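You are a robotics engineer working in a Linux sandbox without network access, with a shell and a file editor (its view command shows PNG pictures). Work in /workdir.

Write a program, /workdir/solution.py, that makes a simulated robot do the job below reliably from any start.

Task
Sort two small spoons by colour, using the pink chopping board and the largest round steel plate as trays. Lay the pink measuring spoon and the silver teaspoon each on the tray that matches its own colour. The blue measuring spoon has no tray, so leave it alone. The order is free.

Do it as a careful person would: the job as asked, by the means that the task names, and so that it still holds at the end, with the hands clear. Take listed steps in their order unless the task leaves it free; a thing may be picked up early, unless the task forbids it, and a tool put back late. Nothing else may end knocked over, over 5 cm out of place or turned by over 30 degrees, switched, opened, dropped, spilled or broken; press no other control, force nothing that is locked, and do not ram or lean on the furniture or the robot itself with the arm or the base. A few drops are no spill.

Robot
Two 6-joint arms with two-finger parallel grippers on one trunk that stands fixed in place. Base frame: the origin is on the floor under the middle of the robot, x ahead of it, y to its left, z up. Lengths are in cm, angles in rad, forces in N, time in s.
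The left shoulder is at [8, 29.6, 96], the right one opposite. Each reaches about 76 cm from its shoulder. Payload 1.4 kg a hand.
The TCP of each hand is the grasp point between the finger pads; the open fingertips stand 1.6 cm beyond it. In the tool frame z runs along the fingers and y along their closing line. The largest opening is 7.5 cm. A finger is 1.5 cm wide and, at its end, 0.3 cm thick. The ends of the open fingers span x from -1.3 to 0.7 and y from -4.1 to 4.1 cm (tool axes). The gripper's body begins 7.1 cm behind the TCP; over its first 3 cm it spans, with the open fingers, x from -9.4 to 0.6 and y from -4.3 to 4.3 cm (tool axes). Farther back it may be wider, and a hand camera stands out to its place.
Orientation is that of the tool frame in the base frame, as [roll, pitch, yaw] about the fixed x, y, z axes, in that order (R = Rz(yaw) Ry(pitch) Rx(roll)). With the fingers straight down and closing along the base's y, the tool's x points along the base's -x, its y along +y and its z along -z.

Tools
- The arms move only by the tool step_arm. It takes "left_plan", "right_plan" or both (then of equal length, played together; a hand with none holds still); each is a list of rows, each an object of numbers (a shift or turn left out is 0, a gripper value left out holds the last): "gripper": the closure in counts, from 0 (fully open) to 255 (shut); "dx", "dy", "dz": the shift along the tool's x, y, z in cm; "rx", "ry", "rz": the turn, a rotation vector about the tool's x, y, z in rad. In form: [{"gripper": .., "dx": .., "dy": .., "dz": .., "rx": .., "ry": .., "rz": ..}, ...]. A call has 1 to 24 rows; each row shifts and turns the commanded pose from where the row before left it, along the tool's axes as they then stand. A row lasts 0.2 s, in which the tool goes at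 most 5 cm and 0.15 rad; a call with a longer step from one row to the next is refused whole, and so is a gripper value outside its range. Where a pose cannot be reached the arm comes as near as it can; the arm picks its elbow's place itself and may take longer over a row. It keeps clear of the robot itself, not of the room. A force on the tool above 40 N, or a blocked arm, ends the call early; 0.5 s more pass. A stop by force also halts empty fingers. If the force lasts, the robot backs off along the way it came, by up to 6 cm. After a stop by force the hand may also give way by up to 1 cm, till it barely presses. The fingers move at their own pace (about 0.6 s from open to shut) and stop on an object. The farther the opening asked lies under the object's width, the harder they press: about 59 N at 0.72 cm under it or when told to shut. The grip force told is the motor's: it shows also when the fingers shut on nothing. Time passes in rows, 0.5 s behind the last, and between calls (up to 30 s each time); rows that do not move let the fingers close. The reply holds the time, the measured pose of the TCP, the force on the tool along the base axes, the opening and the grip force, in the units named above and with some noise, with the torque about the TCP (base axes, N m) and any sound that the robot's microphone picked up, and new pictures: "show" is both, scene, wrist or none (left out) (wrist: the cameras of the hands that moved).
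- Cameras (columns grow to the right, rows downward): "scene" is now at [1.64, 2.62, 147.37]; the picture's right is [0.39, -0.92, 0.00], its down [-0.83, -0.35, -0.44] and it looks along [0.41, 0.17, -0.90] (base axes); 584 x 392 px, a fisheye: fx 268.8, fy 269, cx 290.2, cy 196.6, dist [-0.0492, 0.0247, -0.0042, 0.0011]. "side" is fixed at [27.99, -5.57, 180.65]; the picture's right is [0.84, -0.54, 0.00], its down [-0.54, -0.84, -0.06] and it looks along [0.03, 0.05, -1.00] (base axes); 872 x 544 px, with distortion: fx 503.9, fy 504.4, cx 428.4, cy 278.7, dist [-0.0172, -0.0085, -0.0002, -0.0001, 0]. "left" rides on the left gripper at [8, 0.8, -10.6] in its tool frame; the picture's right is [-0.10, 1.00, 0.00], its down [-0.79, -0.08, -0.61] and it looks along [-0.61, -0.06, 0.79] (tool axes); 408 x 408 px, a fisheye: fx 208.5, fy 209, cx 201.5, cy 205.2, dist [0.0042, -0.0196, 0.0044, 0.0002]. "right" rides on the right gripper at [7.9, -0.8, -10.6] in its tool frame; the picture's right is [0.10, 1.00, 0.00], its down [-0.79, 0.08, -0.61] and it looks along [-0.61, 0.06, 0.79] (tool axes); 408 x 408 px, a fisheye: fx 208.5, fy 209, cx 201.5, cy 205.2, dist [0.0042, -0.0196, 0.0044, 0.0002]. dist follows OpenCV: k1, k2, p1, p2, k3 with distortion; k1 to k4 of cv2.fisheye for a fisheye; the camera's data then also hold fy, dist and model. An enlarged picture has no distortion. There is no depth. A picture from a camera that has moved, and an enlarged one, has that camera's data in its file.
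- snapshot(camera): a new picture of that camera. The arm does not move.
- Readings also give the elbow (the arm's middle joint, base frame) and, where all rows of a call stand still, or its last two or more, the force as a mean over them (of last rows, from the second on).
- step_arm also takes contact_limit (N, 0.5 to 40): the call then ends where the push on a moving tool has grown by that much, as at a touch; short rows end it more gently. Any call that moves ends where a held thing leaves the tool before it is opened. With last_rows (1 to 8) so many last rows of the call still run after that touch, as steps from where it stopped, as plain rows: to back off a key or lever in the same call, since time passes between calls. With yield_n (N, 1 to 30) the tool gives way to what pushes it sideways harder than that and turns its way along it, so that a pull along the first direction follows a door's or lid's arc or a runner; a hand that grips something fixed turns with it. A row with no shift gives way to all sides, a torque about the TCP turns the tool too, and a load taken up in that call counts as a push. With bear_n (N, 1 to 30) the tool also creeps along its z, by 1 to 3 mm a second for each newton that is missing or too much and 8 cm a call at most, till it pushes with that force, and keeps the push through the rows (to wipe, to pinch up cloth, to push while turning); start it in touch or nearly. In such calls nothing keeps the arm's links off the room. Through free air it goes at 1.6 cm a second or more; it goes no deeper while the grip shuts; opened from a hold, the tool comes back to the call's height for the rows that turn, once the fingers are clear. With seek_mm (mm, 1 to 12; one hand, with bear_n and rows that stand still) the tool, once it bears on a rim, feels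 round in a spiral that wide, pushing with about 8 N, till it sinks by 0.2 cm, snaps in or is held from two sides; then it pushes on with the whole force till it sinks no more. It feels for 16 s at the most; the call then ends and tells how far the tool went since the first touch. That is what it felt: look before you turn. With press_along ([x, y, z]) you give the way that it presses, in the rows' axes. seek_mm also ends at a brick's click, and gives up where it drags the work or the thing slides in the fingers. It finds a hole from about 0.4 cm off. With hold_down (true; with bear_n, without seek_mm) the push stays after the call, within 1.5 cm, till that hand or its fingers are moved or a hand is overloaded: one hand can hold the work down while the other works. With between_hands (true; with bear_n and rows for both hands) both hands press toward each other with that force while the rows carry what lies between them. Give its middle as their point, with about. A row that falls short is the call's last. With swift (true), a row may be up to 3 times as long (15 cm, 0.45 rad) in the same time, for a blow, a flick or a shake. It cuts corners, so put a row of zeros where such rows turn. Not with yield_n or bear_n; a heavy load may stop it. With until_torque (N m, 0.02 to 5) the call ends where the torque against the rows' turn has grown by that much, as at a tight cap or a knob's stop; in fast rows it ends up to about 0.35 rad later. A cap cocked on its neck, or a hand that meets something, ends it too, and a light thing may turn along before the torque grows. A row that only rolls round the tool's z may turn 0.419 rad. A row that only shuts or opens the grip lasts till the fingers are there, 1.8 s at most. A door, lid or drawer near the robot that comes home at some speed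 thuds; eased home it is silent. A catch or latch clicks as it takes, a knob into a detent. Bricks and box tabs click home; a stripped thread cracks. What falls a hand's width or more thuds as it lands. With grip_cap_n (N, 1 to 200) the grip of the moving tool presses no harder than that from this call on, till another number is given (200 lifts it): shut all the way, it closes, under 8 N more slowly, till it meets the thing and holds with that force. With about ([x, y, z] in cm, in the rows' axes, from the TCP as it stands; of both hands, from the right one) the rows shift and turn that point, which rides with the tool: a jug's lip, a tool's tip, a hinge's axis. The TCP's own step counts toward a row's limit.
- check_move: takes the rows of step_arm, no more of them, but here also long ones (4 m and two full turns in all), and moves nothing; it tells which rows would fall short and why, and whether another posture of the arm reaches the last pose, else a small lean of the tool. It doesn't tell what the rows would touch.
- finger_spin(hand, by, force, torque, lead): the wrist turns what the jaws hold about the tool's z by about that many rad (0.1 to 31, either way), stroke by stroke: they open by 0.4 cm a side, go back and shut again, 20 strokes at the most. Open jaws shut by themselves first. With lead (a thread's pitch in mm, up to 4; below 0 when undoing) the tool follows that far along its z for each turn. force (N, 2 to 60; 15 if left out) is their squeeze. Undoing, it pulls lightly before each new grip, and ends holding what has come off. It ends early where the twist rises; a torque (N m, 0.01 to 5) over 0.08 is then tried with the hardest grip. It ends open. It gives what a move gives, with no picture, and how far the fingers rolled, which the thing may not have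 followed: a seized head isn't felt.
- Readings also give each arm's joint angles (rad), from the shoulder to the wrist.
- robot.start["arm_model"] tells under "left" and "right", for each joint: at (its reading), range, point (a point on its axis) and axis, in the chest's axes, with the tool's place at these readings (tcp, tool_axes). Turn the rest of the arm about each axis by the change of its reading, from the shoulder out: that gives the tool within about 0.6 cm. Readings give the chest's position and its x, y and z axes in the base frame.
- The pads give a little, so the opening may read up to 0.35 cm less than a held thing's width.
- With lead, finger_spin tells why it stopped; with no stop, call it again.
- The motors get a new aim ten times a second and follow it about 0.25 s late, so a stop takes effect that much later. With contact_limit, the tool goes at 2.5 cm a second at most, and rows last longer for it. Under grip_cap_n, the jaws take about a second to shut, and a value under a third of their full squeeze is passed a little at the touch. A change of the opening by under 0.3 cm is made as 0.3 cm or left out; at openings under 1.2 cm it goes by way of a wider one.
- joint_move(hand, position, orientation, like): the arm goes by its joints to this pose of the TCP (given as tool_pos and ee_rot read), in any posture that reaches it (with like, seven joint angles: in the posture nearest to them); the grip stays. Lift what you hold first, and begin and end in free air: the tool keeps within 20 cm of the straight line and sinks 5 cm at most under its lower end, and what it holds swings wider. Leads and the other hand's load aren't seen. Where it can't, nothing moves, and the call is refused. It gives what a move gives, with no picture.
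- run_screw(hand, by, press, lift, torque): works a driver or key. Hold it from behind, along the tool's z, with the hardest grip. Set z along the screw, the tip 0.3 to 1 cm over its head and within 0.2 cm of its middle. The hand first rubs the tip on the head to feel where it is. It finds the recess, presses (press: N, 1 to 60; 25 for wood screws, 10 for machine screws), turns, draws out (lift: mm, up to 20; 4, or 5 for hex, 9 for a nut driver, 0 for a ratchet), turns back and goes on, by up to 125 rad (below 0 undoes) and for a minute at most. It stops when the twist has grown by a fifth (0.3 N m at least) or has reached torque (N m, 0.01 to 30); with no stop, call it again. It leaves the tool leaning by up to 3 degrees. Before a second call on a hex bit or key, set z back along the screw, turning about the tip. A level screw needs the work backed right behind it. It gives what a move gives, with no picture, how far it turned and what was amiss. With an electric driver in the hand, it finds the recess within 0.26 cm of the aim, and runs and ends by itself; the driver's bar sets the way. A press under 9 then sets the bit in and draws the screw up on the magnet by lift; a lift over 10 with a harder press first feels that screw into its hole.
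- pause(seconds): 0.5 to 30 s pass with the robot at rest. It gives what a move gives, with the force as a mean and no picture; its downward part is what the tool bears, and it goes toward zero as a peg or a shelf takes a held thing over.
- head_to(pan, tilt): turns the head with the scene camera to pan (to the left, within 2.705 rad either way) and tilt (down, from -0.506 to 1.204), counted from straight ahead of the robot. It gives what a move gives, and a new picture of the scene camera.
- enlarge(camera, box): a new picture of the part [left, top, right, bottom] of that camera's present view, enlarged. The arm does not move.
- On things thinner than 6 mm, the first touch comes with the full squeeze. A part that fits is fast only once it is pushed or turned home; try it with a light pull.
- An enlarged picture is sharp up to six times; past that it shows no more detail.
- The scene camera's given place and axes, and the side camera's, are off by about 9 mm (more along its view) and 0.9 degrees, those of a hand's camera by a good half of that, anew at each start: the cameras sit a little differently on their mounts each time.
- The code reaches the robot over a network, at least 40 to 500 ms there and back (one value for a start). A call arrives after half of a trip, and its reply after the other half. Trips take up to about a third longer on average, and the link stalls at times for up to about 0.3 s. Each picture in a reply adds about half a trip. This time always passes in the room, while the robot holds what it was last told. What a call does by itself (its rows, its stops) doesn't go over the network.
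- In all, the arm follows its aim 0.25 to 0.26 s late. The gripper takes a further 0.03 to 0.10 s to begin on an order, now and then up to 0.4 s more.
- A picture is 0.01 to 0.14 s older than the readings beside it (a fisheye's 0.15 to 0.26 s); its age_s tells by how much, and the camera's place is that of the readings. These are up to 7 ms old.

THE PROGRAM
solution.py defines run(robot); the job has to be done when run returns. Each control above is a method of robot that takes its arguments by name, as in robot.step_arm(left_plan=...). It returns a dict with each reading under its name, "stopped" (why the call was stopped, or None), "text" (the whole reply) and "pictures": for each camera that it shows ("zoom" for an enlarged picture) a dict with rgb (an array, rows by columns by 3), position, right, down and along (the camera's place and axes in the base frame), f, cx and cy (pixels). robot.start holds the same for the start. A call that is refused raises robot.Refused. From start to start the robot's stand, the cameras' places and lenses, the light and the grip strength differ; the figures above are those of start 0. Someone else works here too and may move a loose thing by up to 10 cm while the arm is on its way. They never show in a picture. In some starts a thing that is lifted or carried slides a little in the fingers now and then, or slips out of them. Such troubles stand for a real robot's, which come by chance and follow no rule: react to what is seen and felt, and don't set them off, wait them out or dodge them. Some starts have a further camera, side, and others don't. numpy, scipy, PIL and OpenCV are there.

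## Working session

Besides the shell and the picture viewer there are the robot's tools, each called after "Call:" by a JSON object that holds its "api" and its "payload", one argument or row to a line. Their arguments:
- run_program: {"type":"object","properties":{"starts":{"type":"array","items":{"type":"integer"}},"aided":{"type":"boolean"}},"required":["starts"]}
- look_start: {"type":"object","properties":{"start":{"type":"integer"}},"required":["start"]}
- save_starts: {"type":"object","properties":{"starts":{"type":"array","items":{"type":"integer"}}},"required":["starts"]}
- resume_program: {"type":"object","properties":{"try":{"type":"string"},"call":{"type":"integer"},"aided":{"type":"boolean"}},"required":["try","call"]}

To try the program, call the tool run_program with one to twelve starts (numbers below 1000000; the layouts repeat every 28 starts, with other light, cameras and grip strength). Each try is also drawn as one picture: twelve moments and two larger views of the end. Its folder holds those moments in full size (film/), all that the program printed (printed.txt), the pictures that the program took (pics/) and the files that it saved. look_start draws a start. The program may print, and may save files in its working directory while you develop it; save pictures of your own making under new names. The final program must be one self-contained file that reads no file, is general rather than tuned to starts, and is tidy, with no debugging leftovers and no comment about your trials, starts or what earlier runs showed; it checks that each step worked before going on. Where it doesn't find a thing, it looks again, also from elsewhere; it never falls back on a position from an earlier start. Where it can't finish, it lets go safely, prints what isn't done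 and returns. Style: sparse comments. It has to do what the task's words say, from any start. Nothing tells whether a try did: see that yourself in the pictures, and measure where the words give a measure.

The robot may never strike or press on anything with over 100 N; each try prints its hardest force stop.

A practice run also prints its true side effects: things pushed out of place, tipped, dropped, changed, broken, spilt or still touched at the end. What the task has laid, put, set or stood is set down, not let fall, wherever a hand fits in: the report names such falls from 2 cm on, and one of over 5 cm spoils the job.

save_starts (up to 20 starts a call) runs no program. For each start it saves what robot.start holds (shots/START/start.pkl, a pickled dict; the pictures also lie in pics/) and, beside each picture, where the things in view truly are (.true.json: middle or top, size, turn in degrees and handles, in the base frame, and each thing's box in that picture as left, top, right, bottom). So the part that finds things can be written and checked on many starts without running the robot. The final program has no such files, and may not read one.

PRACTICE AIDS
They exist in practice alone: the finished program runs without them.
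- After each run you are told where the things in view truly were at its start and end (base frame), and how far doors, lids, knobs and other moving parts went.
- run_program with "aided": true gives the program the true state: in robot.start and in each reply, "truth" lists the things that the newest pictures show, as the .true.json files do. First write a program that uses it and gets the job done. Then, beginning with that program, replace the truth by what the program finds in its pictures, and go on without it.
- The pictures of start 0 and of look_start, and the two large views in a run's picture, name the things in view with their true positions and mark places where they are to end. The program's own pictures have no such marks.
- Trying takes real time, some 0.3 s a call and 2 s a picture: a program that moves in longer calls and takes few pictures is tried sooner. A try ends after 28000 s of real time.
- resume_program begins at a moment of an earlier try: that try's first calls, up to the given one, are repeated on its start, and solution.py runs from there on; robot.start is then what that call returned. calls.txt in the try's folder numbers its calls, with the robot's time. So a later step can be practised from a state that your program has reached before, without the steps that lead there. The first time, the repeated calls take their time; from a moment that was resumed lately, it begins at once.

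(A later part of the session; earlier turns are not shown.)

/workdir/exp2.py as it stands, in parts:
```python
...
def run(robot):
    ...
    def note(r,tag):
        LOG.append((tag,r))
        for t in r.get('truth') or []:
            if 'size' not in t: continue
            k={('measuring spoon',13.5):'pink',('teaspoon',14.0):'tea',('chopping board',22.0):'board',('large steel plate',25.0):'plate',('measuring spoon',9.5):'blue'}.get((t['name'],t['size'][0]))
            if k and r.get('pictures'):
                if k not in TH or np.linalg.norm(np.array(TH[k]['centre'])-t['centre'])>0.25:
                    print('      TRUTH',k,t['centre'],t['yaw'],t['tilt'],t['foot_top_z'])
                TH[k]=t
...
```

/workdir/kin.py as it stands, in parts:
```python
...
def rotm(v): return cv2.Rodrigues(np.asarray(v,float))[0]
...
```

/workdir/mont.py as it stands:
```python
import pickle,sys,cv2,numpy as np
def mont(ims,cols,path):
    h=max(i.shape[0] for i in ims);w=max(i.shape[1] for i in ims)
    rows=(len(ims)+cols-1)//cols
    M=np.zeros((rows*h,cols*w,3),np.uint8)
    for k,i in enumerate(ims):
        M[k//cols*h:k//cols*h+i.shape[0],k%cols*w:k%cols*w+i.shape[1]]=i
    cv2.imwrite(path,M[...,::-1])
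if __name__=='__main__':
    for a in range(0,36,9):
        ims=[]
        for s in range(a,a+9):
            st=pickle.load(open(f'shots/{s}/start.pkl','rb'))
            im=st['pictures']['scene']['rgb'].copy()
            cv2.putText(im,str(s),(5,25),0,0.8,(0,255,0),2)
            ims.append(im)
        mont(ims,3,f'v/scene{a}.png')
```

```bash
cd /workdir && cat > geo.py <<'E'
import numpy as np, cv2
from kin import rotm, rotv, Rot
def axes(cam): return np.array([cam['right'],cam['down'],cam['along']],float)
def project(cam,P):
    v=(np.asarray(P,float)-cam['position'])@axes(cam).T
    r=np.hypot(v[...,0],v[...,1])+1e-9
    if cam.get('model')=='fisheye':
        th=np.arctan2(r,v[...,2]);k=cam['dist'];t2=th*th
        s=th*(1+t2*(k[0]+t2*(k[1]+t2*(k[2]+t2*k[3]))))/r
    else: s=1/np.maximum(v[...,2],1e-3)
    return np.stack([cam['f']*v[...,0]*s+cam['cx'],cam.get('fy',cam['f'])*v[...,1]*s+cam['cy']],-1)
def rays(cam,px):
    px=np.asarray(px,float)
    x=(px[...,0]-cam['cx'])/cam['f'];y=(px[...,1]-cam['cy'])/cam.get('fy',cam['f'])
    r=np.hypot(x,y)+1e-9
    if cam.get('model')=='fisheye':
        k=cam['dist'];th=r.copy()
        for i in range(8):
            t2=th*th;th=r/(1+t2*(k[0]+t2*(k[1]+t2*(k[2]+t2*k[3]))))
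    else: th=np.arctan(r)
    return np.stack([x/r*np.sin(th),y/r*np.sin(th),np.cos(th)],-1)@axes(cam)
def onplane(cam,px,z):
    d=rays(cam,px);return cam['position']+d*((z-cam['position'][2])/d[...,2])[...,None]
def pose(r,h):
    return np.array(r[h+'_tool_pos']), Rot.from_euler('xyz', r[h+'_ee_rot']).as_matrix()
E
cat > an1.py <<'E'
import pickle,sys
from geo import *
from scipy.optimize import least_squares
from scipy import ndimage as ni
np.set_printoptions(precision=2,suppress=True,linewidth=200)
def redness(rgb):
    f=rgb.astype(np.float32);return (f[...,0]-f[...,1])/(f[...,0]+f[...,1]+40)
def turned(cam,c,v):
    Q=rotm(v);o=dict(cam);o['position']=c+Q@(cam['position']-c)
    for k in('right','down','along'):o[k]=Q@cam[k]
    return o
for run in sys.argv[1:]:
  L=pickle.load(open(run+'/log.pkl','rb'))
  B=[t for t in L[0][1]['truth'] if t['name']=='chopping board'][0]
  for tag,r in L:
    p=(r.get('pictures')or{}).get('left')
    if p is None:continue
    tcp,R=pose(r,'left')
    red=redness(p['rgb']);m=(red>0.3)&(p['rgb'][...,0]>120)
    lab,n=ni.label(m);m=lab==np.argmax(np.bincount(lab.ravel())[1:])+1
    c=max(cv2.findContours(m.astype(np.uint8),cv2.RETR_EXTERNAL,cv2.CHAIN_APPROX_NONE)[0],key=len)[:,0].astype(float)
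    def res(x):
        cam=turned(p,tcp,[x[0],x[1],0]);P=onplane(cam,c,77.2+x[2])
        q=(P[:,:2]-B['centre'][:2]-x[3:5])@rotm([0,0,-np.pi/4+x[5]])[:2,:2]
        d=np.abs(q)-[10,16.5]
        d=np.linalg.norm(np.maximum(d,0),axis=1)+np.minimum(d.max(1),0)-1
        return np.clip(d,-50,50)*15/np.linalg.norm(P-cam['position'],axis=1)
    x=np.zeros(6)
    for fs in(1.0,0.3,0.1):
        x=least_squares(lambda x:np.r_[res(x),x*[1,1,.05,.05,.05,1]],x,loss='cauchy',f_scale=fs).x
    print(tag.ljust(10),tcp,'tilt',np.degrees(x[:2]),'dz',round(x[2],2),'dxy',x[3:5],'yaw',round(np.degrees(x[5]),1),'inl',(np.abs(res(x))<0.15).sum(),len(c))
E
python3 an1.py runs/005_start0 runs/005_start1
```

```text
start      [ 31.72  23.46 101.92] tilt [-2.22 -2.8 ] dz 0.3 dxy [0.23 1.36] yaw 0.5 inl 301 391
tea10      [50.86 20.52 89.39] tilt [-1.65 -1.89] dz -0.05 dxy [0.22 0.63] yaw 1.0 inl 739 768
tea5       [52.9  18.28 84.06] tilt [-1.98 -1.96] dz 0.2 dxy [0.27 0.77] yaw 1.1 inl 735 982
tea2       [51.63 17.51 80.66] tilt [18.28 17.08] dz -2.65 dxy [0.12 6.95] yaw 1.4 inl 473 1457
teatouch   [51.42 17.54 80.38] tilt [19.23 16.88] dz -2.77 dxy [0.19 7.23] yaw 1.7 inl 468 1438
teashut    [51.68 17.56 80.65] tilt [-1.69 -1.66] dz 0.3 dxy [0.27 0.96] yaw 1.3 inl 696 1037
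tealift    [46.23 15.09 83.35] tilt [-1.8 -1.3] dz 0.32 dxy [0.19 1.08] yaw 1.2 inl 643 1077
teacarry   [28.98 -1.44 83.24] tilt [22.67 -2.72] dz 4.22 dxy [ 9.98 -6.27] yaw -50.0 inl 142 408
teaset     [28.91 -1.44 78.84] tilt [-4.47 -4.77] dz 2.17 dxy [0.41 0.77] yaw -2.8 inl 123 206
teaopen    [28.88 -1.41 78.87] tilt [-4.9  -5.01] dz 2.17 dxy [0.39 0.6 ] yaw -2.3 inl 123 210
teaoff     [28.88 -1.29 83.43] tilt [23.29 -1.84] dz 4.59 dxy [ 9.41 -6.42] yaw -51.0 inl 142 411
pink10     [34.12  3.64 88.55] tilt [5.9  0.48] dz -0.31 dxy [1.48 2.47] yaw -4.3 inl 284 464
pink5      [36.43  1.25 83.1 ] tilt [23.92 -4.02] dz 4.03 dxy [3.18 1.28] yaw -18.5 inl 248 698
pink2      [36.65  1.01 80.41] tilt [22.27 -3.99] dz 2.41 dxy [ 5.35 -0.28] yaw -20.4 inl 233 625
pinktouch  [36.25  1.41 78.3 ] tilt [22.39 -5.53] dz 2.4 dxy [ 6.76 -2.21] yaw -25.4 inl 169 576
pinkshut   [36.26  1.41 78.3 ] tilt [26.06  4.95] dz -2.39 dxy [10.96  5.19] yaw -27.8 inl 122 577
pinklift   [36.22  1.56 82.33] tilt [24.14 -4.04] dz 4.15 dxy [2.95 1.02] yaw -19.1 inl 240 718
pinkcarry  [54.04 19.6  84.33] tilt [-1.89 -1.8 ] dz 0.26 dxy [0.35 1.11] yaw 1.4 inl 760 947
pinkset    [53.92 19.62 81.05] tilt [8.71 8.93] dz -2.0 dxy [1.52 5.03] yaw 1.3 inl 587 1318
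pinkopen   [53.88 19.52 81.08] tilt [8.59 8.8 ] dz -2.02 dxy [1.5  4.92] yaw 1.2 inl 559 1409
pinkoff    [53.87 19.73 83.84] tilt [-1.85 -1.74] dz 0.33 dxy [0.34 1.06] yaw 1.4 inl 731 1028
start      [37.   28.42 94.21] tilt [ 5.13 -2.07] dz -1.63 dxy [5.25 3.33] yaw -6.7 inl 219 364
tea10      [57.56 20.42 89.07] tilt [-2.19  0.61] dz -0.06 dxy [ 0.12 -0.29] yaw -1.5 inl 754 758
tea5       [60.07 18.66 83.85] tilt [-2.36  0.52] dz -0.12 dxy [ 0.01 -0.21] yaw -1.5 inl 731 985
tea2       [60.79 19.62 82.75] tilt [-2.26  0.69] dz -0.01 dxy [0.02 0.24] yaw -1.2 inl 717 1061
teatouch   [60.95 20.25 82.38] tilt [-2.3   0.97] dz 0.12 dxy [-0.02  0.03] yaw -1.2 inl 708 1082
teashut    [61.03 20.28 82.35] tilt [-2.26  0.99] dz 0.16 dxy [-0.    0.07] yaw -1.2 inl 731 1002
tealift    [61.07 20.46 82.33] tilt [-2.16  0.8 ] dz 0.11 dxy [0.11 0.18] yaw -1.2 inl 725 1028
teacarry   [35.52 -0.8  82.22] tilt [29.67  3.32] dz 3.53 dxy [ 7.57 -8.9 ] yaw -53.7 inl 117 335
teaset     [36.1  -1.45 80.9 ] tilt [-3.89 -0.43] dz 1.17 dxy [-0.1 -0.7] yaw -0.8 inl 130 292
teaopen    [36.08 -1.48 80.91] tilt [-4.2  -0.39] dz 1.13 dxy [-0.3 -0.8] yaw 0.3 inl 117 303
teaoff     [35.72 -0.96 83.29] tilt [29.33  2.53] dz 5.22 dxy [ 6.22 -8.16] yaw -52.8 inl 120 336
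pink10     [41.5   3.73 88.47] tilt [11.17  4.46] dz -1.28 dxy [1.76 1.01] yaw -8.3 inl 297 558
pink5      [43.33  1.26 83.  ] tilt [20.19  0.94] dz 2.05 dxy [ 2.77 -0.06] yaw -16.2 inl 259 515
pink2      [43.59  1.15 80.3 ] tilt [22.84 -1.23] dz 2.43 dxy [ 3.77 -1.68] yaw -21.6 inl 270 520
pinktouch  [43.39  1.41 80.  ] tilt [21.37 -1.33] dz 2.31 dxy [ 4.13 -1.93] yaw -21.9 inl 244 529
pinkshut   [43.44  1.32 80.2 ] tilt [22.58 -0.67] dz 2.61 dxy [ 3.39 -1.68] yaw -21.3 inl 273 519
pinklift   [43.31  1.57 81.99] tilt [18.94  1.84] dz 2.03 dxy [ 3.09 -0.62] yaw -16.3 inl 259 520
pinkcarry  [55.79 14.23 84.66] tilt [-1.93  1.02] dz 0.15 dxy [ 0.16 -0.11] yaw -1.4 inl 703 873
pinkset    [56.26 15.18 83.59] tilt [-1.93  0.95] dz 0.19 dxy [ 0.19 -0.03] yaw -1.4 inl 711 905
pinkopen   [56.24 15.11 83.51] tilt [-1.92  0.93] dz 0.21 dxy [ 0.22 -0.02] yaw -1.4 inl 688 988
pinkoff    [56.29 15.22 83.5 ] tilt [-1.86  0.92] dz 0.25 dxy [0.23 0.02] yaw -1.4 inl 690 990
```

```bash
cd /workdir && cat > an2.py <<'E'
import pickle
from geo import *
from mont import mont
ims=[]
for s in range(0,24):
    st=pickle.load(open(f'shots/{s}/start.pkl','rb'));p=st['pictures']['left'];t,R=pose(st,'left')
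    im=cv2.resize(p['rgb'][150:230,120:310],None,fx=2,fy=2,interpolation=cv2.INTER_CUBIC)
    im=(255*(im/255.)**0.6).astype(np.uint8)
    for y in(-3.9,3.9):
        for x in (0.7,-0.8):
            q=(project(p,t+R@[x,y,1.6])-[120,150]+0.5)*2
            cv2.circle(im,tuple(int(v) for v in q),2,(0,255,0),-1)
    ims.append(im)
    if s<6:print(R.T@(p['position']-t),R.T@p['along'],p['f'],p['cx'],p['cy'],p['dist'],p['rgb'].shape,st['pictures']['scene']['f'],st['pictures']['scene']['rgb'].shape)
mont(ims,4,'v/a.png')
E
python3 an2.py
```

```text
[  7.90363502   0.83374803 -10.63930062] [-0.60868774 -0.05961381  0.79117252] 208.5 201.5 205.2 [ 0.0042 -0.0196  0.0044  0.0002] (408, 408, 3) 268.8 (392, 584, 3)
[  7.99968125   0.66681176 -10.65245803] [-0.60900588 -0.05875232  0.79100338] 208.5 201.5 205.2 [ 0.0042 -0.0196  0.0044  0.0002] (408, 408, 3) 268.8 (392, 584, 3)
[  7.96945336   0.83335037 -10.63755331] [-0.60956196 -0.05756992  0.79062386] 208.5 201.5 205.2 [ 0.0042 -0.0196  0.0044  0.0002] (408, 408, 3) 268.8 (392, 584, 3)
[  8.05078988   0.77285027 -10.60121148] [-0.60944834 -0.06080053  0.79046935] 208.5 201.5 205.2 [ 0.0042 -0.0196  0.0044  0.0002] (408, 408, 3) 268.8 (392, 584, 3)
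[  7.92197245   0.88464629 -10.62446015] [-0.61022451 -0.06015307  0.78997916] 208.5 201.5 205.2 [ 0.0042 -0.0196  0.0044  0.0002] (408, 408, 3) 268.8 (392, 584, 3)
[  7.98897618   0.749883   -10.60755085] [-0.60783729 -0.06303509  0.79153987] 208.5 201.5 205.2 [ 0.0042 -0.0196  0.0044  0.0002] (408, 408, 3) 268.8 (392, 584, 3)
```

View /workdir/v/a.png

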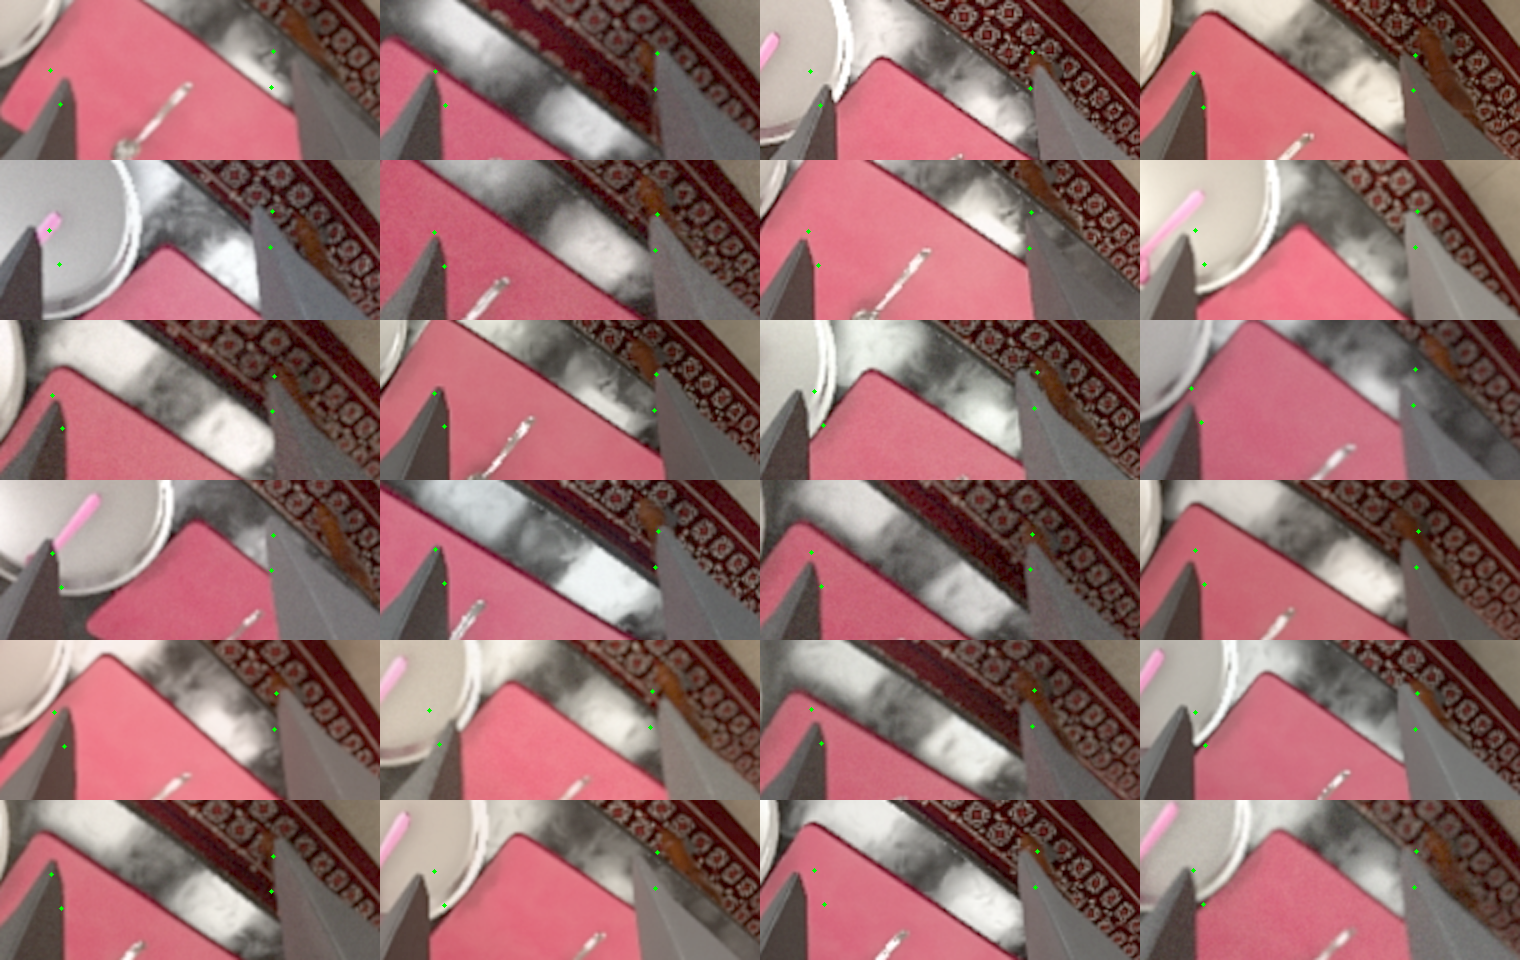

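```bash
cd /workdir && cat > an3.py <<'E'
import pickle
from geo import *
from mont import mont
L=dict(pickle.load(open('runs/005_start1/log.pkl','rb')))
print(L['teatouch']['left_joint angles'],L['pinkset']['left_joint angles'])
ims=[]
for tag in('start','tea5','teashut'):
    r=L[tag];p=r['pictures']['left'];t,R=pose(r,'left');g=r['left_finger_gap']/2
    im=cv2.resize(p['rgb'][150:350,60:360],None,fx=3,fy=3,interpolation=cv2.INTER_CUBIC)
    im=(255*(im/255.)**0.5).astype(np.uint8)
    F=np.array([[0.7,0,1.6],[0.7,0.3,1.6],[-1.3,0,1.6],[-1.3,0.3,1.6],[0.7,0,-5.5],[0.7,2.6,-5.5],[-4,0,-5.5]])
    for s in(-1,1):
        P=(F+[0,g,0])*[1,s,1]
        q=(project(p,t+P@R.T)-[60,150]+0.5)*3
        cv2.polylines(im,[cv2.convexHull(q.astype(np.int32))],True,(0,255,0),1)
    ims.append(im)
mont(ims,2,'v/a.png')
E
python3 an3.py
```

```text
[0.161, 1.333, 0.0, 0.302, 1.222, 1.37, -0.604] [0.302, 1.325, 0.0, 0.262, 1.386, 1.497, -0.476]
```

View /workdir/v/a.png

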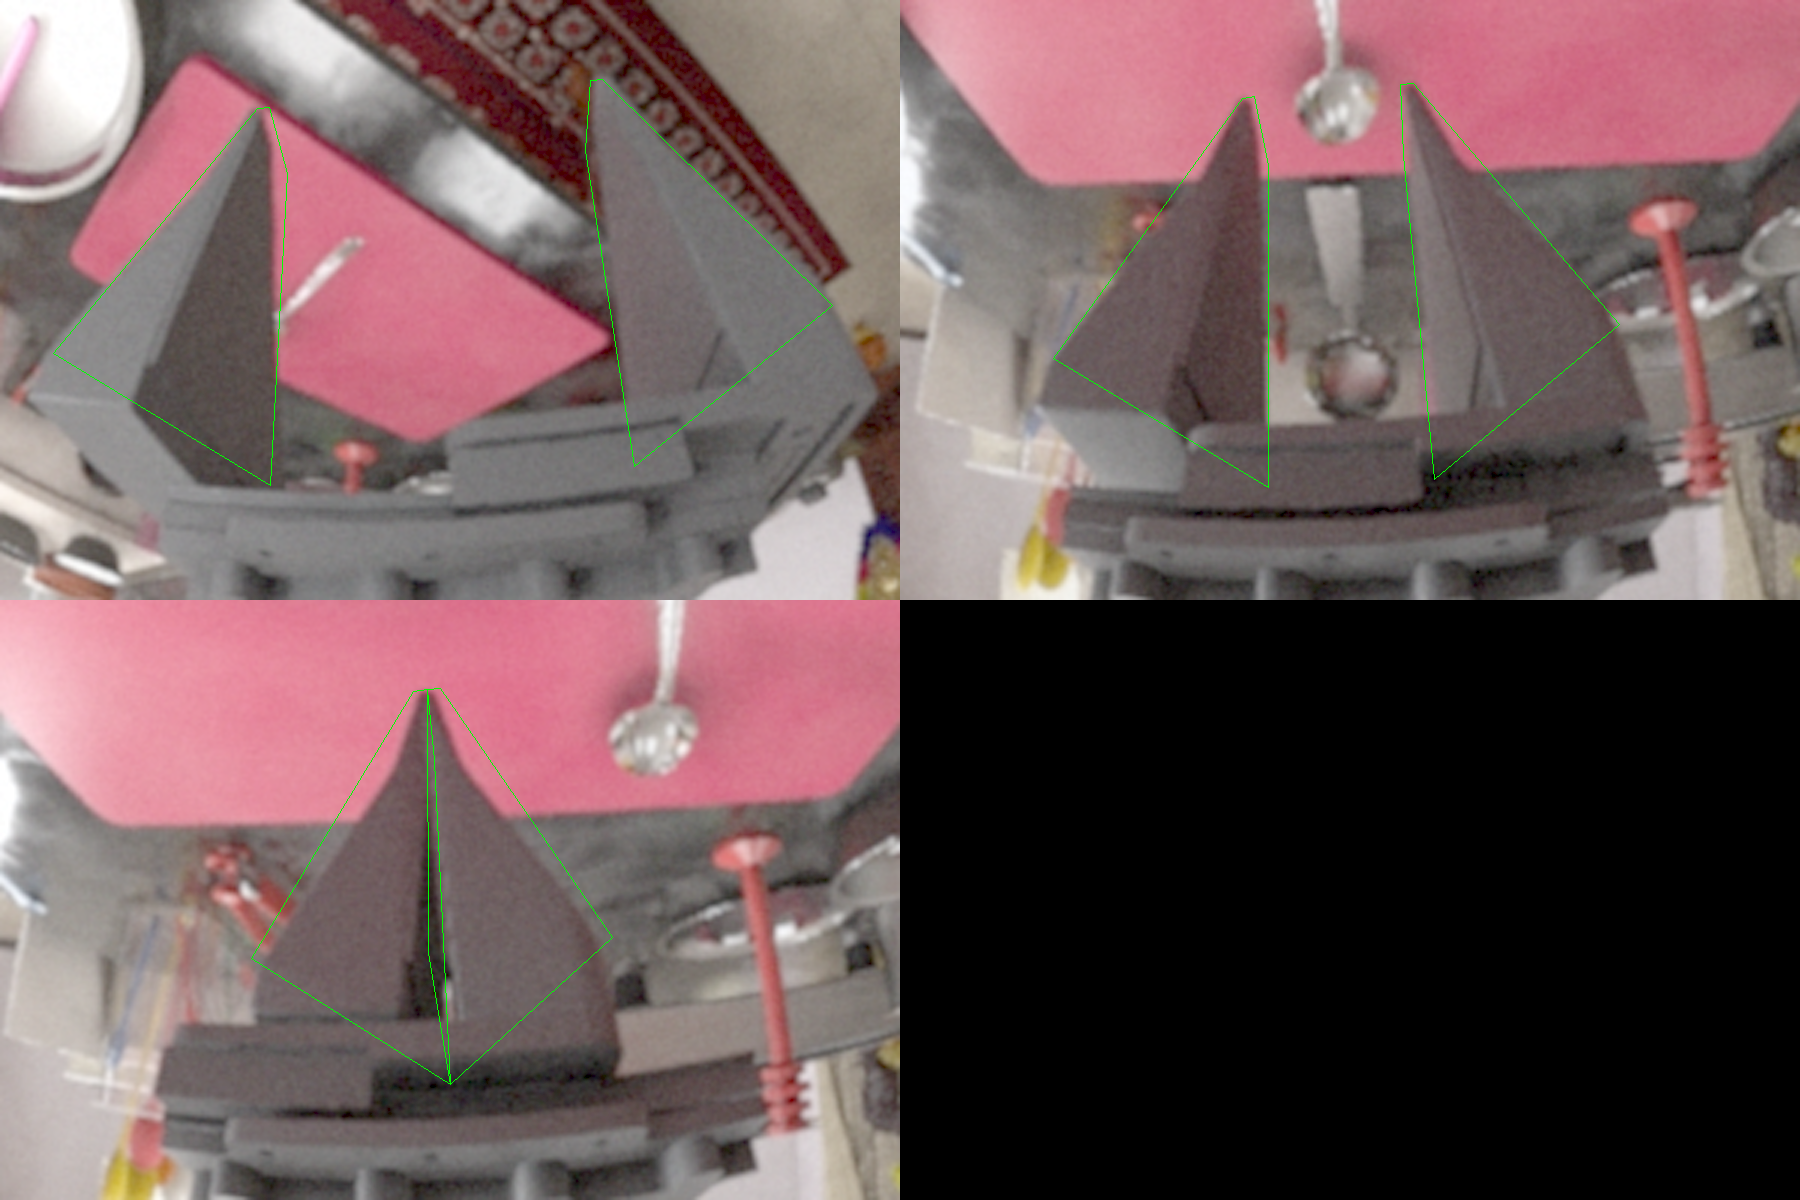

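```bash
cd /workdir && cat > an4.py <<'E'
import pickle,json,glob
from geo import *
np.set_printoptions(precision=2,suppress=True,linewidth=200)
rows=[]
for s in range(40):
    st=pickle.load(open(f'shots/{s}/start.pkl','rb'))
    for c in('scene','left'):
        T=json.load(open(f'shots/{s}/pics/000_{c}.true.json'))['things']
        im=st['pictures'][c]['rgb'].astype(float)
        def crop(n,L):
            for t in T:
                if t['name']==n and t.get('size',[0])[0]==L and 'box' in t:
                    b=t['box'];return im[max(b[1],0):b[3],max(b[0],0):b[2]].reshape(-1,3)
        b=crop('chopping board',22.0);p=crop('measuring spoon',13.5)
        if b is None or p is None:continue
        b=b[(b[:,0]-b[:,1]>60)];
        k=(p[:,0]-p[:,1]>40)&(p[:,2]-p[:,1]>15);p=p[k]
        if len(p)<20 or len(b)<100:continue
        sc=p[:,0]+p[:,2]-2*p[:,1];p=p[sc>np.percentile(sc,50)]
        b=np.median(b,0);p=np.median(p,0)
        h=lambda v:(v[2]-v[1])/(v[0]-v[1]);r=lambda v:(v[0]-v[1])/(v[0]+v[1]+40)
        rows.append([*b,*p,h(b),h(p),h(p)-h(b),r(b),r(p)])
rows=np.array(rows);print(len(rows))
for q in(0,5,50,95,100):print(q,np.percentile(rows,q,axis=0))
print(rows[np.argsort(rows[:,6])][[0,1,2,-3,-2,-1]])
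E
python3 an4.py
```

```text
80
0 [163.    48.    66.   165.    82.   113.     0.07   0.22   0.15   0.33   0.16]
5 [166.    53.95  68.95 176.    89.45 119.92   0.07   0.27   0.19   0.35   0.21]
50 [187.    69.    84.5  214.   112.5  152.5    0.12   0.4    0.27   0.41   0.27]
95 [234.05  93.2  110.   241.05 145.07 186.25   0.19   0.53   0.35   0.45   0.31]
100 [253.   110.   124.   249.5  161.   194.5    0.22   0.64   0.43   0.46   0.35]
[[207.    84.    92.   233.   147.5  171.     0.07   0.27   0.21   0.37   0.2 ]
 [225.    76.    86.   236.   105.   139.     0.07   0.26   0.19   0.44   0.34]
 [198.    64.    73.   210.5  105.5  129.     0.07   0.22   0.16   0.44   0.29]
 [174.    69.    89.   195.5  105.5  149.     0.19   0.48   0.29   0.37   0.26]
 [190.    73.    97.   230.   132.5  194.5    0.21   0.64   0.43   0.39   0.24]
 [175.    61.    86.   226.   121.   186.     0.22   0.62   0.4    0.41   0.27]]
```

```bash
cd /workdir && cat > an5.py <<'E'
import pickle
from geo import *
from mont import mont
from an1 import turned
E
sed -i 's/^for run in sys.argv\[1:\]:/for run in (sys.argv[1:] if __name__=="__main__" else []):/' an1.py
cat >> an5.py <<'E'
L=pickle.load(open('runs/005_start1/log.pkl','rb'));D=dict(L[::-1])
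ims=[]
for tag,c,ctr,z in(('zoom','zoom',(60.8,17.7),77.9),('tea10','left',(60.8,17.7),77.9),('tea5','left',(60.8,17.7),77.9),('zoom','zoom',(44.2,.7),77.5),('pink10','left',(44.2,.7),77.5),('pink2','left',(44.2,.7),77.5)):
    r=D[tag];p=r['pictures'][c]
    if c=='left':p=turned(p,pose(r,'left')[0],np.radians([-2.2,0.7,0]))
    u,v=np.meshgrid(np.arange(-10,10,.025),np.arange(-4,4,.025))
    P=np.stack([ctr[0]+(u+v)*.7071,ctr[1]+(-u+v)*.7071,u*0+z],-1)
    q=project(p,P).astype(np.float32);im=cv2.remap(p['rgb'],q[...,0],q[...,1],cv2.INTER_CUBIC)
    im[::40,::4]=(0,255,0);im[::4,::40]=(0,255,0)
    ims.append(im)
mont([ims[i] for i in(0,3,1,4,2,5)],2,'v/a.png')
E
python3 an5.py
```

```text
(no output)
```

View /workdir/v/a.png

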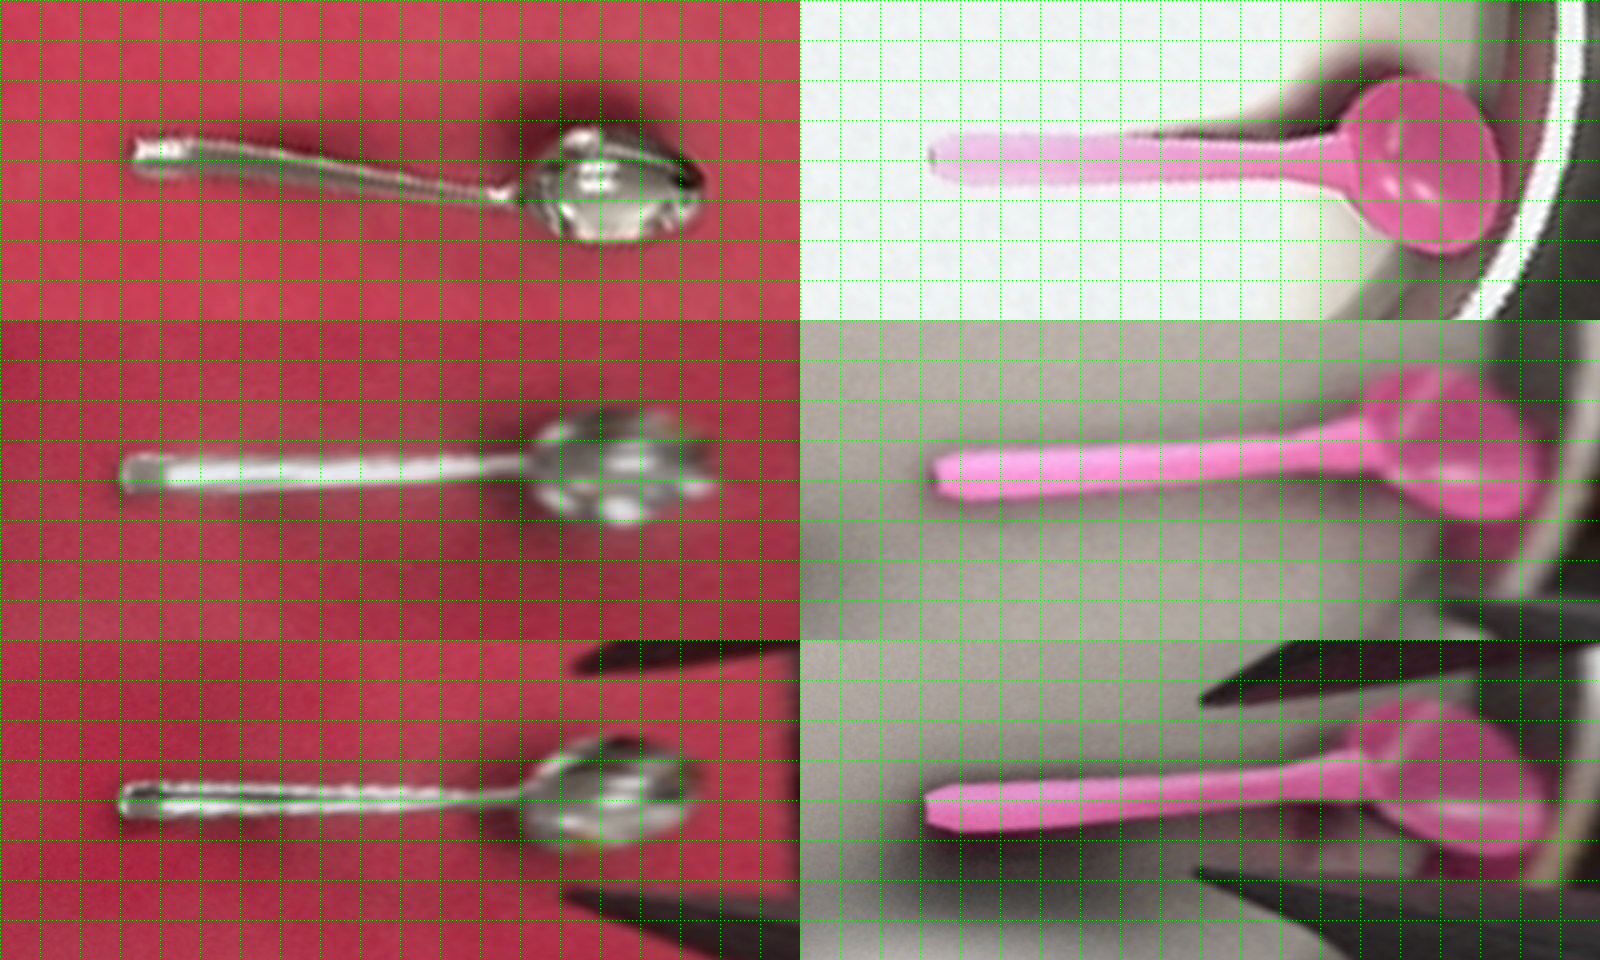

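```bash
cd /workdir && cat > core.py <<'E'
"""Lays the pink measuring spoon on the pink board and the teaspoon on the large steel plate.

Lengths are in cm. Places and directions on the counter are complex numbers, x + iy.
"""
from collections import namedtuple

import cv2
import numpy as np
from scipy import ndimage
from scipy.optimize import least_squares
from scipy.spatial.transform import Rotation

Shape = namedtuple("Shape", "name tray length bowl handle rise")
Pose = namedtuple("Pose", "at way")

PINK = Shape("pink measuring spoon", "board", 13.5, (2.0, 2.0), (0.65, 0.45), 1.4)
TEA = Shape("teaspoon", "plate", 14.0, (2.2, 1.45), (0.45, 0.25), 1.2)
BOARD_HALF = (11.0, 17.5)
PLATE_RADIUS, PLATE_FLOOR_RADIUS, PLATE_RIM = 12.4, 10.4, 2.4
FLOOR = {"board": 1.2, "plate": 0.4, "counter": 0.0}

TIP = np.array([0.7, 0.0, 1.6])
UP = np.array([0.0, 0.0, 1.0])
FINGER = (
    [[0.7, 0, 1.6], [0.7, 0.15, 1.6], [-0.9, 0, 1.6], [0.7, 0.68, -0.3], [-1.7, 0, -0.3]],
    [[0.7, 0, -0.3], [0.7, 0.68, -0.3], [-1.7, 0, -0.3], [0.7, 2.7, -6], [0.7, 0, -7], [-4.5, 0, -7]],
)
OPENING = 3.4
GRIP_FORCE = 30
LEANS = np.radians(np.arange(18, 39, 2))


class Trouble(Exception):
    pass


# Geometry

def turn(vector):
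    return cv2.Rodrigues(np.asarray(vector, float))[0]


def turn_of(matrix):
    return Rotation.from_matrix(matrix).as_rotvec()


def point(at, z):
    at = np.asarray(at)
    return np.stack([at.real, at.imag, np.zeros(at.shape) + z], -1)


def flat(points):
    return points[..., 0] + 1j * points[..., 1]


def hand_frame(way, lean):
    """Fingers down, closing across `way` and leaning toward it."""
    return turn([0, 0, np.angle(way)]) @ turn([0, -lean, 0]) @ np.diag([-1.0, 1.0, -1.0])


def board_inset(board, at):
    local = (at - board.at) / board.way
    dx, dy = np.abs(local.real) - BOARD_HALF[0] + 1, np.abs(local.imag) - BOARD_HALF[1] + 1
    return 1 - np.hypot(np.maximum(dx, 0), np.maximum(dy, 0)) - np.minimum(np.maximum(dx, dy), 0)


def inset(tray, pose, at):
    """How far places lie inside the level part of a tray."""
    return board_inset(pose, at) if tray == "board" else PLATE_FLOOR_RADIUS - np.abs(at - pose.at)


def outline(shape):
    """Points and outward normals along the handle and round the bowl, the bowl toward +x."""
    a, b = shape.bowl
    along = np.linspace(0.3 - shape.length / 2, shape.length / 2 - 2 * a - 0.6, 14)
    half = np.linspace(*shape.handle, 14)
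    angle = np.linspace(-2.5, 2.5, 18)
    normal = b * np.cos(angle) + 1j * a * np.sin(angle)
    handle = np.r_[along + 1j * half, along - 1j * half], np.repeat([1j, -1j], 14)
    bowl = shape.length / 2 - a + a * np.cos(angle) + 1j * b * np.sin(angle), normal / np.abs(normal)
    return handle, bowl


def rim_of(shape):
    return np.concatenate([part[0] for part in outline(shape)])


# Pictures

class Picture:
    def __init__(self, data):
        self.rgb = data["rgb"]
        self.position = np.array(data["position"], float)
        self.axes = np.array([data["right"], data["down"], data["along"]], float)
        self.focal = np.array([data["f"], data.get("fy", data["f"])])
        self.centre = np.array([data["cx"], data["cy"]])
        self.fisheye = np.r_[np.ravel(data["dist"])[::-1], 1] if data.get("model") == "fisheye" else None
        self.clear = np.ones(self.rgb.shape[:2], np.uint8)
        if self.fisheye is not None:
            rows, columns = np.indices(self.clear.shape)
            self.clear[np.hypot(columns - self.centre[0], rows - self.centre[1]) > 1.02 * self.focal[0]] = 0

    def project(self, points):
        v = (points - self.position) @ self.axes.T
        if self.fisheye is None:
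            scale = 1 / np.maximum(v[..., 2], 1e-3)
        else:
            radius = np.hypot(v[..., 0], v[..., 1]) + 1e-9
            angle = np.minimum(np.arctan2(radius, v[..., 2]), 1.5)
            scale = angle * np.polyval(self.fisheye, angle ** 2) / radius
        return v[..., :2] * scale[..., None] * self.focal + self.centre

    def rays(self, pixels):
        v = (pixels - self.centre) / self.focal
        radius = np.hypot(v[..., 0], v[..., 1]) + 1e-9
        angle = np.arctan(radius)
        if self.fisheye is not None:
            for _ in range(6):
                angle = radius / np.polyval(self.fisheye, angle ** 2)
        return np.c_[v * (np.sin(angle) / radius)[:, None], np.cos(angle)] @ self.axes

    def tilt(self, pivot, vector):
        rotation = turn(vector)
        self.position = pivot + rotation @ (self.position - pivot)
        self.axes = self.axes @ rotation.T


def on_level(origin, rays, z):
    return flat(origin + rays * ((origin[2] - z) / np.maximum(-rays[:, 2], 0.05))[:, None])


def redness(rgb):
    rgb = rgb.astype(np.float32)
    return (rgb[..., 0] - rgb[..., 1]) / (rgb[..., 0] + rgb[..., 1] + 40)


def blueing(rgb):
    """Hue among the reds: about 0 for red, 1 for magenta."""
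    rgb = rgb.astype(np.float32)
    return (rgb[..., 2] - rgb[..., 1]) / np.maximum(rgb[..., 0] - rgb[..., 1], 10)


def ramp(value, low, high):
    return np.clip((value - low) / (high - low), 0, 1).astype(np.float32)


class TopView:
    """A picture redrawn as seen from straight above the level z."""
    CELL = 0.1

    def __init__(self, picture, middle, half, z):
        steps = np.arange(-half, half, self.CELL)
        self.corner = middle - half * (1 + 1j)
        pixels = picture.project(point(middle + steps + 1j * steps[:, None], z)).astype(np.float32)
        self.rgb = cv2.remap(picture.rgb, pixels, None, cv2.INTER_LINEAR, borderMode=cv2.BORDER_REPLICATE)
        self.seen = cv2.remap(picture.clear, pixels, None, cv2.INTER_NEAREST).astype(np.float32)

    def edges(self, blur):
        """Edge strength (0 to 1) and twice the normal's angle, as one complex number."""
        logs = cv2.GaussianBlur(np.log(self.rgb.astype(np.float32) + 40), None, 0.8)
        slope = (cv2.Sobel(logs, -1, 1, 0) + 1j * cv2.Sobel(logs, -1, 0, 1)) / 8
        edge = (slope ** 2).mean(2) / ((np.abs(slope) ** 2).mean(2) + 0.025 ** 2)
        return ndimage.gaussian_filter(edge * cv2.erode(self.seen, None), blur / self.CELL)

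    def sample(self, layer, at):
        cells = (at - self.corner) / self.CELL
        return ndimage.map_coordinates(layer, [cells.imag, cells.real], order=1)

    def peaks(self, terms, ways, count):
        """The best poses of a stencil, given as (layer, points, weights); complex layers hold edges."""
        best = way_of = None
        for way in ways:
            total = 0
            for layer, points, weights in terms:
                cells = np.round(points * way / (2 * self.CELL))
                size = int(np.abs(cells).max()) + 1
                kernel = np.zeros((2 * size + 1,) * 2, complex)
                np.add.at(kernel, (cells.imag.astype(int) + size, cells.real.astype(int) + size), weights)
                pairs = [(layer, kernel.real)]
                if np.iscomplexobj(layer):
                    kernel *= way ** 2
                    pairs = [(layer.real, kernel.real), (layer.imag, kernel.imag)]
                for values, part in pairs:
                    total = total + cv2.filter2D(values[::2, ::2].astype(np.float32), -1, part,
                                                 borderType=cv2.BORDER_CONSTANT)
            if best is None:
                best, way_of = total, np.full(total.shape, way, complex)
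            way_of[total > best] = way
            best = np.maximum(best, total)
        rows, columns = np.nonzero(best == ndimage.maximum_filter(best, 9))
        order = np.argsort(-best[rows, columns])[:count]
        return [(Pose(self.corner + 2 * self.CELL * (c + 1j * r), way_of[r, c]), best[r, c])
                for r, c in zip(rows[order], columns[order])]


# Finding the trays

def board_blob(picture):
    rgb = cv2.GaussianBlur(picture.rgb, None, 0.8)
    red = (redness(rgb) > 0.26) & (blueing(rgb) > 0) & (blueing(rgb) < 0.36) & (picture.clear > 0)
    for least in (100, None):
        if least is None:
            least = 0.62 * np.median(rgb[blob, 0])
        labels, count = ndimage.label(ndimage.binary_opening(red & (rgb[..., 0] > least), iterations=2))
        if not count:
            return None
        blob = labels == 1 + np.argmax(np.bincount(labels.ravel())[1:])
    return blob if blob.sum() > 600 else None


def board_hue(picture):
    blob = board_blob(picture)
    return None if blob is None else float(np.median(blueing(picture.rgb)[blob]))


def board_rays(picture):
    """Lines of sight to the visible parts of the board's outline."""
    blob = board_blob(picture)
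    if blob is None:
        return None
    contour = max(cv2.findContours(blob.astype(np.uint8), cv2.RETR_EXTERNAL, cv2.CHAIN_APPROX_NONE)[0], key=len)[:, 0]
    free = ndimage.binary_erosion(picture.clear, iterations=3)
    contour = contour[free[contour[:, 1], contour[:, 0]]]
    return picture.rays(contour[::1 + len(contour) // 250].astype(float)) if len(contour) > 60 else None


def fit_board(picture, rays, guesses, z, pivot, slack):
    """Fits the board's pose, the height of its top and, within `slack`, the camera's tilt about `pivot`."""
    def misfit(x, guess):
        rotation = turn([x[4], x[5], 0])
        origin = pivot + rotation @ (picture.position - pivot)
        at = on_level(origin, rays @ rotation.T, z + x[3])
        board = Pose(guess.at + x[0] + 1j * x[1], guess.way * np.exp(1j * x[2]))
        distance = np.linalg.norm(point(at, z) - origin, axis=1)
        return np.r_[board_inset(board, at) / distance * np.median(distance), x / np.r_[40, 40, 2, slack]]

    fits = []
    for guess in guesses:
        x = np.zeros(6)
        for scale in (1.5, 0.5, 0.2):
            fit = least_squares(misfit, x, args=(guess,), loss="cauchy", f_scale=scale, max_nfev=25,
                                x_scale=[1, 1, 0.05, 1, 0.05, 0.05])
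            x = fit.x
        fits.append((fit.cost, np.mean(np.abs(fit.fun[:-6]) < 0.45), x, guess))
    _, share, x, guess = min(fits, key=lambda entry: entry[0])
    if share < 0.55:
        return None
    return Pose(guess.at + x[0] + 1j * x[1], guess.way * np.exp(1j * x[2])), z + x[3], np.r_[x[4:], 0]


def find_whole_board(picture):
    """The board's pose and the height of its top, which follows from its size."""
    rays = board_rays(picture)
    if rays is None:
        return None
    unit = on_level(picture.position, rays, picture.position[2] - 1) - flat(picture.position)
    middle, sides, angle = cv2.minAreaRect(point(100 * unit, 0)[:, :2].astype(np.float32))
    depth = 200 * np.sqrt(np.prod(BOARD_HALF) / max(np.prod(sides), 1))
    way = np.exp(1j * np.radians(angle)) * (1 if sides[0] < sides[1] else 1j)
    guess = Pose(flat(picture.position) + complex(*middle) * depth / 100, way)
    fit = fit_board(picture, rays, [guess], picture.position[2] - depth, picture.position, [100, 1e-3, 1e-3])
    return fit and fit[:2]


def find_plate(picture, near, reach, counter):
    view = TopView(picture, near, reach + PLATE_RADIUS, counter + PLATE_RIM)
    normals = np.exp(2j * np.pi * np.arange(90) / 90)
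    radii = PLATE_RADIUS + np.array([-0.6, -0.3, 0.0])
    stencil = (view.edges(0.2), np.outer(radii, normals).ravel(), np.tile(normals ** 2, 3) / 270)
    for plate, score in view.peaks([stencil], [1], 3):
        seen = view.sample(view.seen, plate.at + PLATE_RADIUS * normals).mean()
        colour = view.sample(np.abs(redness(view.rgb)), plate.at + 6 * normals)
        if score > 0.4 * max(seen, 0.45) and np.median(colour) < 0.15:
            return plate
    return None


# Finding the spoons

def spoon_layers(view, shape, hue):
    red = redness(view.rgb)
    pink = ramp(red, 0.05, 0.12) * ramp(blueing(view.rgb) - hue, 0.05, 0.14) * ramp(view.rgb[..., 0], 80, 130)
    if shape is PINK:
        body = pink
    else:
        ground = cv2.medianBlur(view.rgb, 61)
        shade = np.log((view.rgb.max(2) + 40.0) / (ground.max(2) + 40.0))
        body = ramp(np.hypot(shade / 0.3, (red - redness(ground)) / 0.15), 0.15, 1) * (1 - pink)
    return ndimage.gaussian_filter(body * view.seen, 1), view.edges(0.12)


def spoon_parts(shape):
    """For the handle and the bowl: outline, normals, points within and points around."""
    (handle, across), (bowl, outward) = outline(shape)
    middle = shape.length / 2 - shape.bowl[0]
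    beyond = -shape.length / 2 - np.linspace(0.6, 1.5, 4)
    return [(handle, across, handle.real + 0.3j * handle.imag, np.r_[handle + 0.5 * across, beyond, beyond]),
            (bowl, outward, np.r_[middle + 0.7 * (bowl - middle), middle + 0.3 * (bowl - middle)], bowl + 0.6 * outward)]


def fit_spoon(view, layers, shape, pose):
    """Moves both ends of the spoon's outline to fit; returns the ends and the score."""
    body, edges = layers
    parts = spoon_parts(shape)

    def score(ends):
        span = (ends[:, 1:] - ends[:, :1]) / shape.length
        way = span / np.abs(span)
        found = []
        for rim, normals, within, around in parts:
            rim, within, around = (ends.mean(1, keepdims=True) + span * p.real + 1j * way * p.imag
                                   for p in (rim, within, around))
            edge = (view.sample(edges, rim) / (normals * way) ** 2).real.mean(1)
            fill = view.sample(body, within).mean(1) - view.sample(body, around).mean(1)
            found.append((edge + fill) / 2 / np.maximum(view.sample(view.seen, rim).mean(1), 0.7))
        stretch = np.maximum(np.abs(np.abs(span[:, 0]) - 1.02) - 0.1, 0)
        return 0.5 * np.min(found, 0) + 0.5 * np.mean(found, 0) - 2 * stretch

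    grid = (np.arange(-1, 2) + 1j * np.arange(-1, 2)[:, None]).ravel()
    moves = np.stack(np.meshgrid(grid, grid), -1).reshape(-1, 2) * pose.way
    ends = pose.at + pose.way * shape.length * np.array([-0.5, 0.5])
    for step in (0.6, 0.6, 0.3, 0.3, 0.15, 0.15, 0.07):
        scores = score(ends + step * moves)
        ends = ends + step * moves[np.argmax(scores)]
    return ends, scores.max()


def find_spoon(picture, shape, hue, near, reach, floor_at, ways=None):
    """The spoon's pose and its score; `floor_at` gives the height of what lies under a place."""
    z = floor_at(near) + shape.rise / 2
    view = TopView(picture, near, reach + shape.length / 2 + 2, z)
    layers = body, edges = spoon_layers(view, shape, hue)
    coarse_body, coarse_edges = ndimage.gaussian_filter(body, 1.5), ndimage.gaussian_filter(edges, 1.5)
    parts = spoon_parts(shape)
    terms = [(coarse_body, np.concatenate([p for part in parts for p in part[2:]]),
              np.concatenate([np.full(len(p), sign / len(p)) for part in parts for sign, p in zip((1, -1), part[2:])])),
             (coarse_edges, np.concatenate([part[0] for part in parts]),
              np.concatenate([part[1] ** 2 / len(part[1]) for part in parts]))]
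    if ways is None:
        ways = np.exp(2j * np.pi * np.arange(72) / 72)
    fits = [fit_spoon(view, layers, shape, pose) for pose, _ in view.peaks(terms, ways, 12)]
    ends, score = max(fits, key=lambda fit: fit[1])
    rays = point(ends, z) - picture.position
    floor = floor_at(ends.mean())
    tail, head = on_level(picture.position, rays / np.linalg.norm(rays, axis=1, keepdims=True),
                          floor + np.array([0.25, shape.rise]))
    return Pose((tail + head) / 2, (head - tail) / abs(head - tail)), score
E
cat > ev.py <<'E'
import pickle,sys,time,re
import numpy as np,cv2
from core import *
np.set_printoptions(precision=2,suppress=True,linewidth=200)
KEY={('measuring spoon',13.5):'pink',('teaspoon',14.0):'tea',('chopping board',22.0):'board',('large steel plate',25.0):'plate'}
def truth(r,TH):
    for t in r.get('truth') or []:
        k=KEY.get((t['name'],t.get('size',[0])[0]))
        if k: TH[k]=Pose(complex(*t['centre'][:2]),np.exp(1j*np.radians(t['yaw'])))
    return TH
def d(a,b): return None if a is None else '%.1f %.1f %.0fdeg'%((a.at-b.at).real,(a.at-b.at).imag,np.degrees(np.angle(a.way/b.way)))
if __name__=='__main__':
  for run in sys.argv[1:]:
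    L=pickle.load(open(run+'/log.pkl','rb'));TH={}
    for tag,r in L:
        if r.get('pictures'):truth(r,TH)
        p=(r.get('pictures')or{}).get('zoom')
        if p is None or tag!='zoom':continue
        t=time.time();p=Picture(p);b,z=find_whole_board(p);c=z-1.2
        pl=find_plate(p,b.at,40,c);hue=board_hue(p)
        print(run,'board',d(b,TH['board']),round(z,1),'plate',d(pl,TH['plate']),round(time.time()-t,1))
        for n,sh in(('pink',PINK),('tea',TEA)):
            t=time.time();s,sc=find_spoon(p,sh,hue,(b.at+pl.at)/2,32,lambda a:c+0.8);print('   ',n,d(s,TH[n]),round(sc,2),round(time.time()-t,1))
E
python3 ev.py runs/005_start0 runs/005_start1
```

```text
runs/005_start0 board -0.6 1.4 180deg 75.3 plate -0.9 1.5 45deg 0.3
    pink -0.7 1.0 -2deg 0.81 2.1
    tea -0.2 1.5 0deg 0.62 2.1
runs/005_start0 board -0.6 1.4 180deg 75.3 plate -0.9 1.5 45deg 0.2
    pink -0.7 0.9 -2deg 0.81 2.0
    tea -0.2 1.3 -0deg 0.61 2.2
runs/005_start0 board -0.6 1.4 180deg 75.3 plate -0.9 1.5 45deg 0.2
    pink -0.7 1.0 -2deg 0.8 2.1
    tea -0.2 1.3 -0deg 0.61 2.2
runs/005_start1 board 0.3 -0.0 180deg 77.4 plate 0.1 0.1 45deg 0.3
    pink 0.1 -0.3 -1deg 0.73 2.0
    tea 0.7 0.1 1deg 0.63 2.1
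runs/005_start1 board 0.3 -0.0 180deg 77.3 plate 0.1 0.1 45deg 0.2
    pink 0.2 -0.3 -1deg 0.74 1.9
    tea 0.6 0.3 2deg 0.63 2.0
runs/005_start1 board 0.3 -0.0 180deg 77.3 plate 0.1 0.1 45deg 0.2
    pink 0.2 -0.3 -1deg 0.73 1.9
    tea 20.2 -49.6 15deg 0.63 2.1
```

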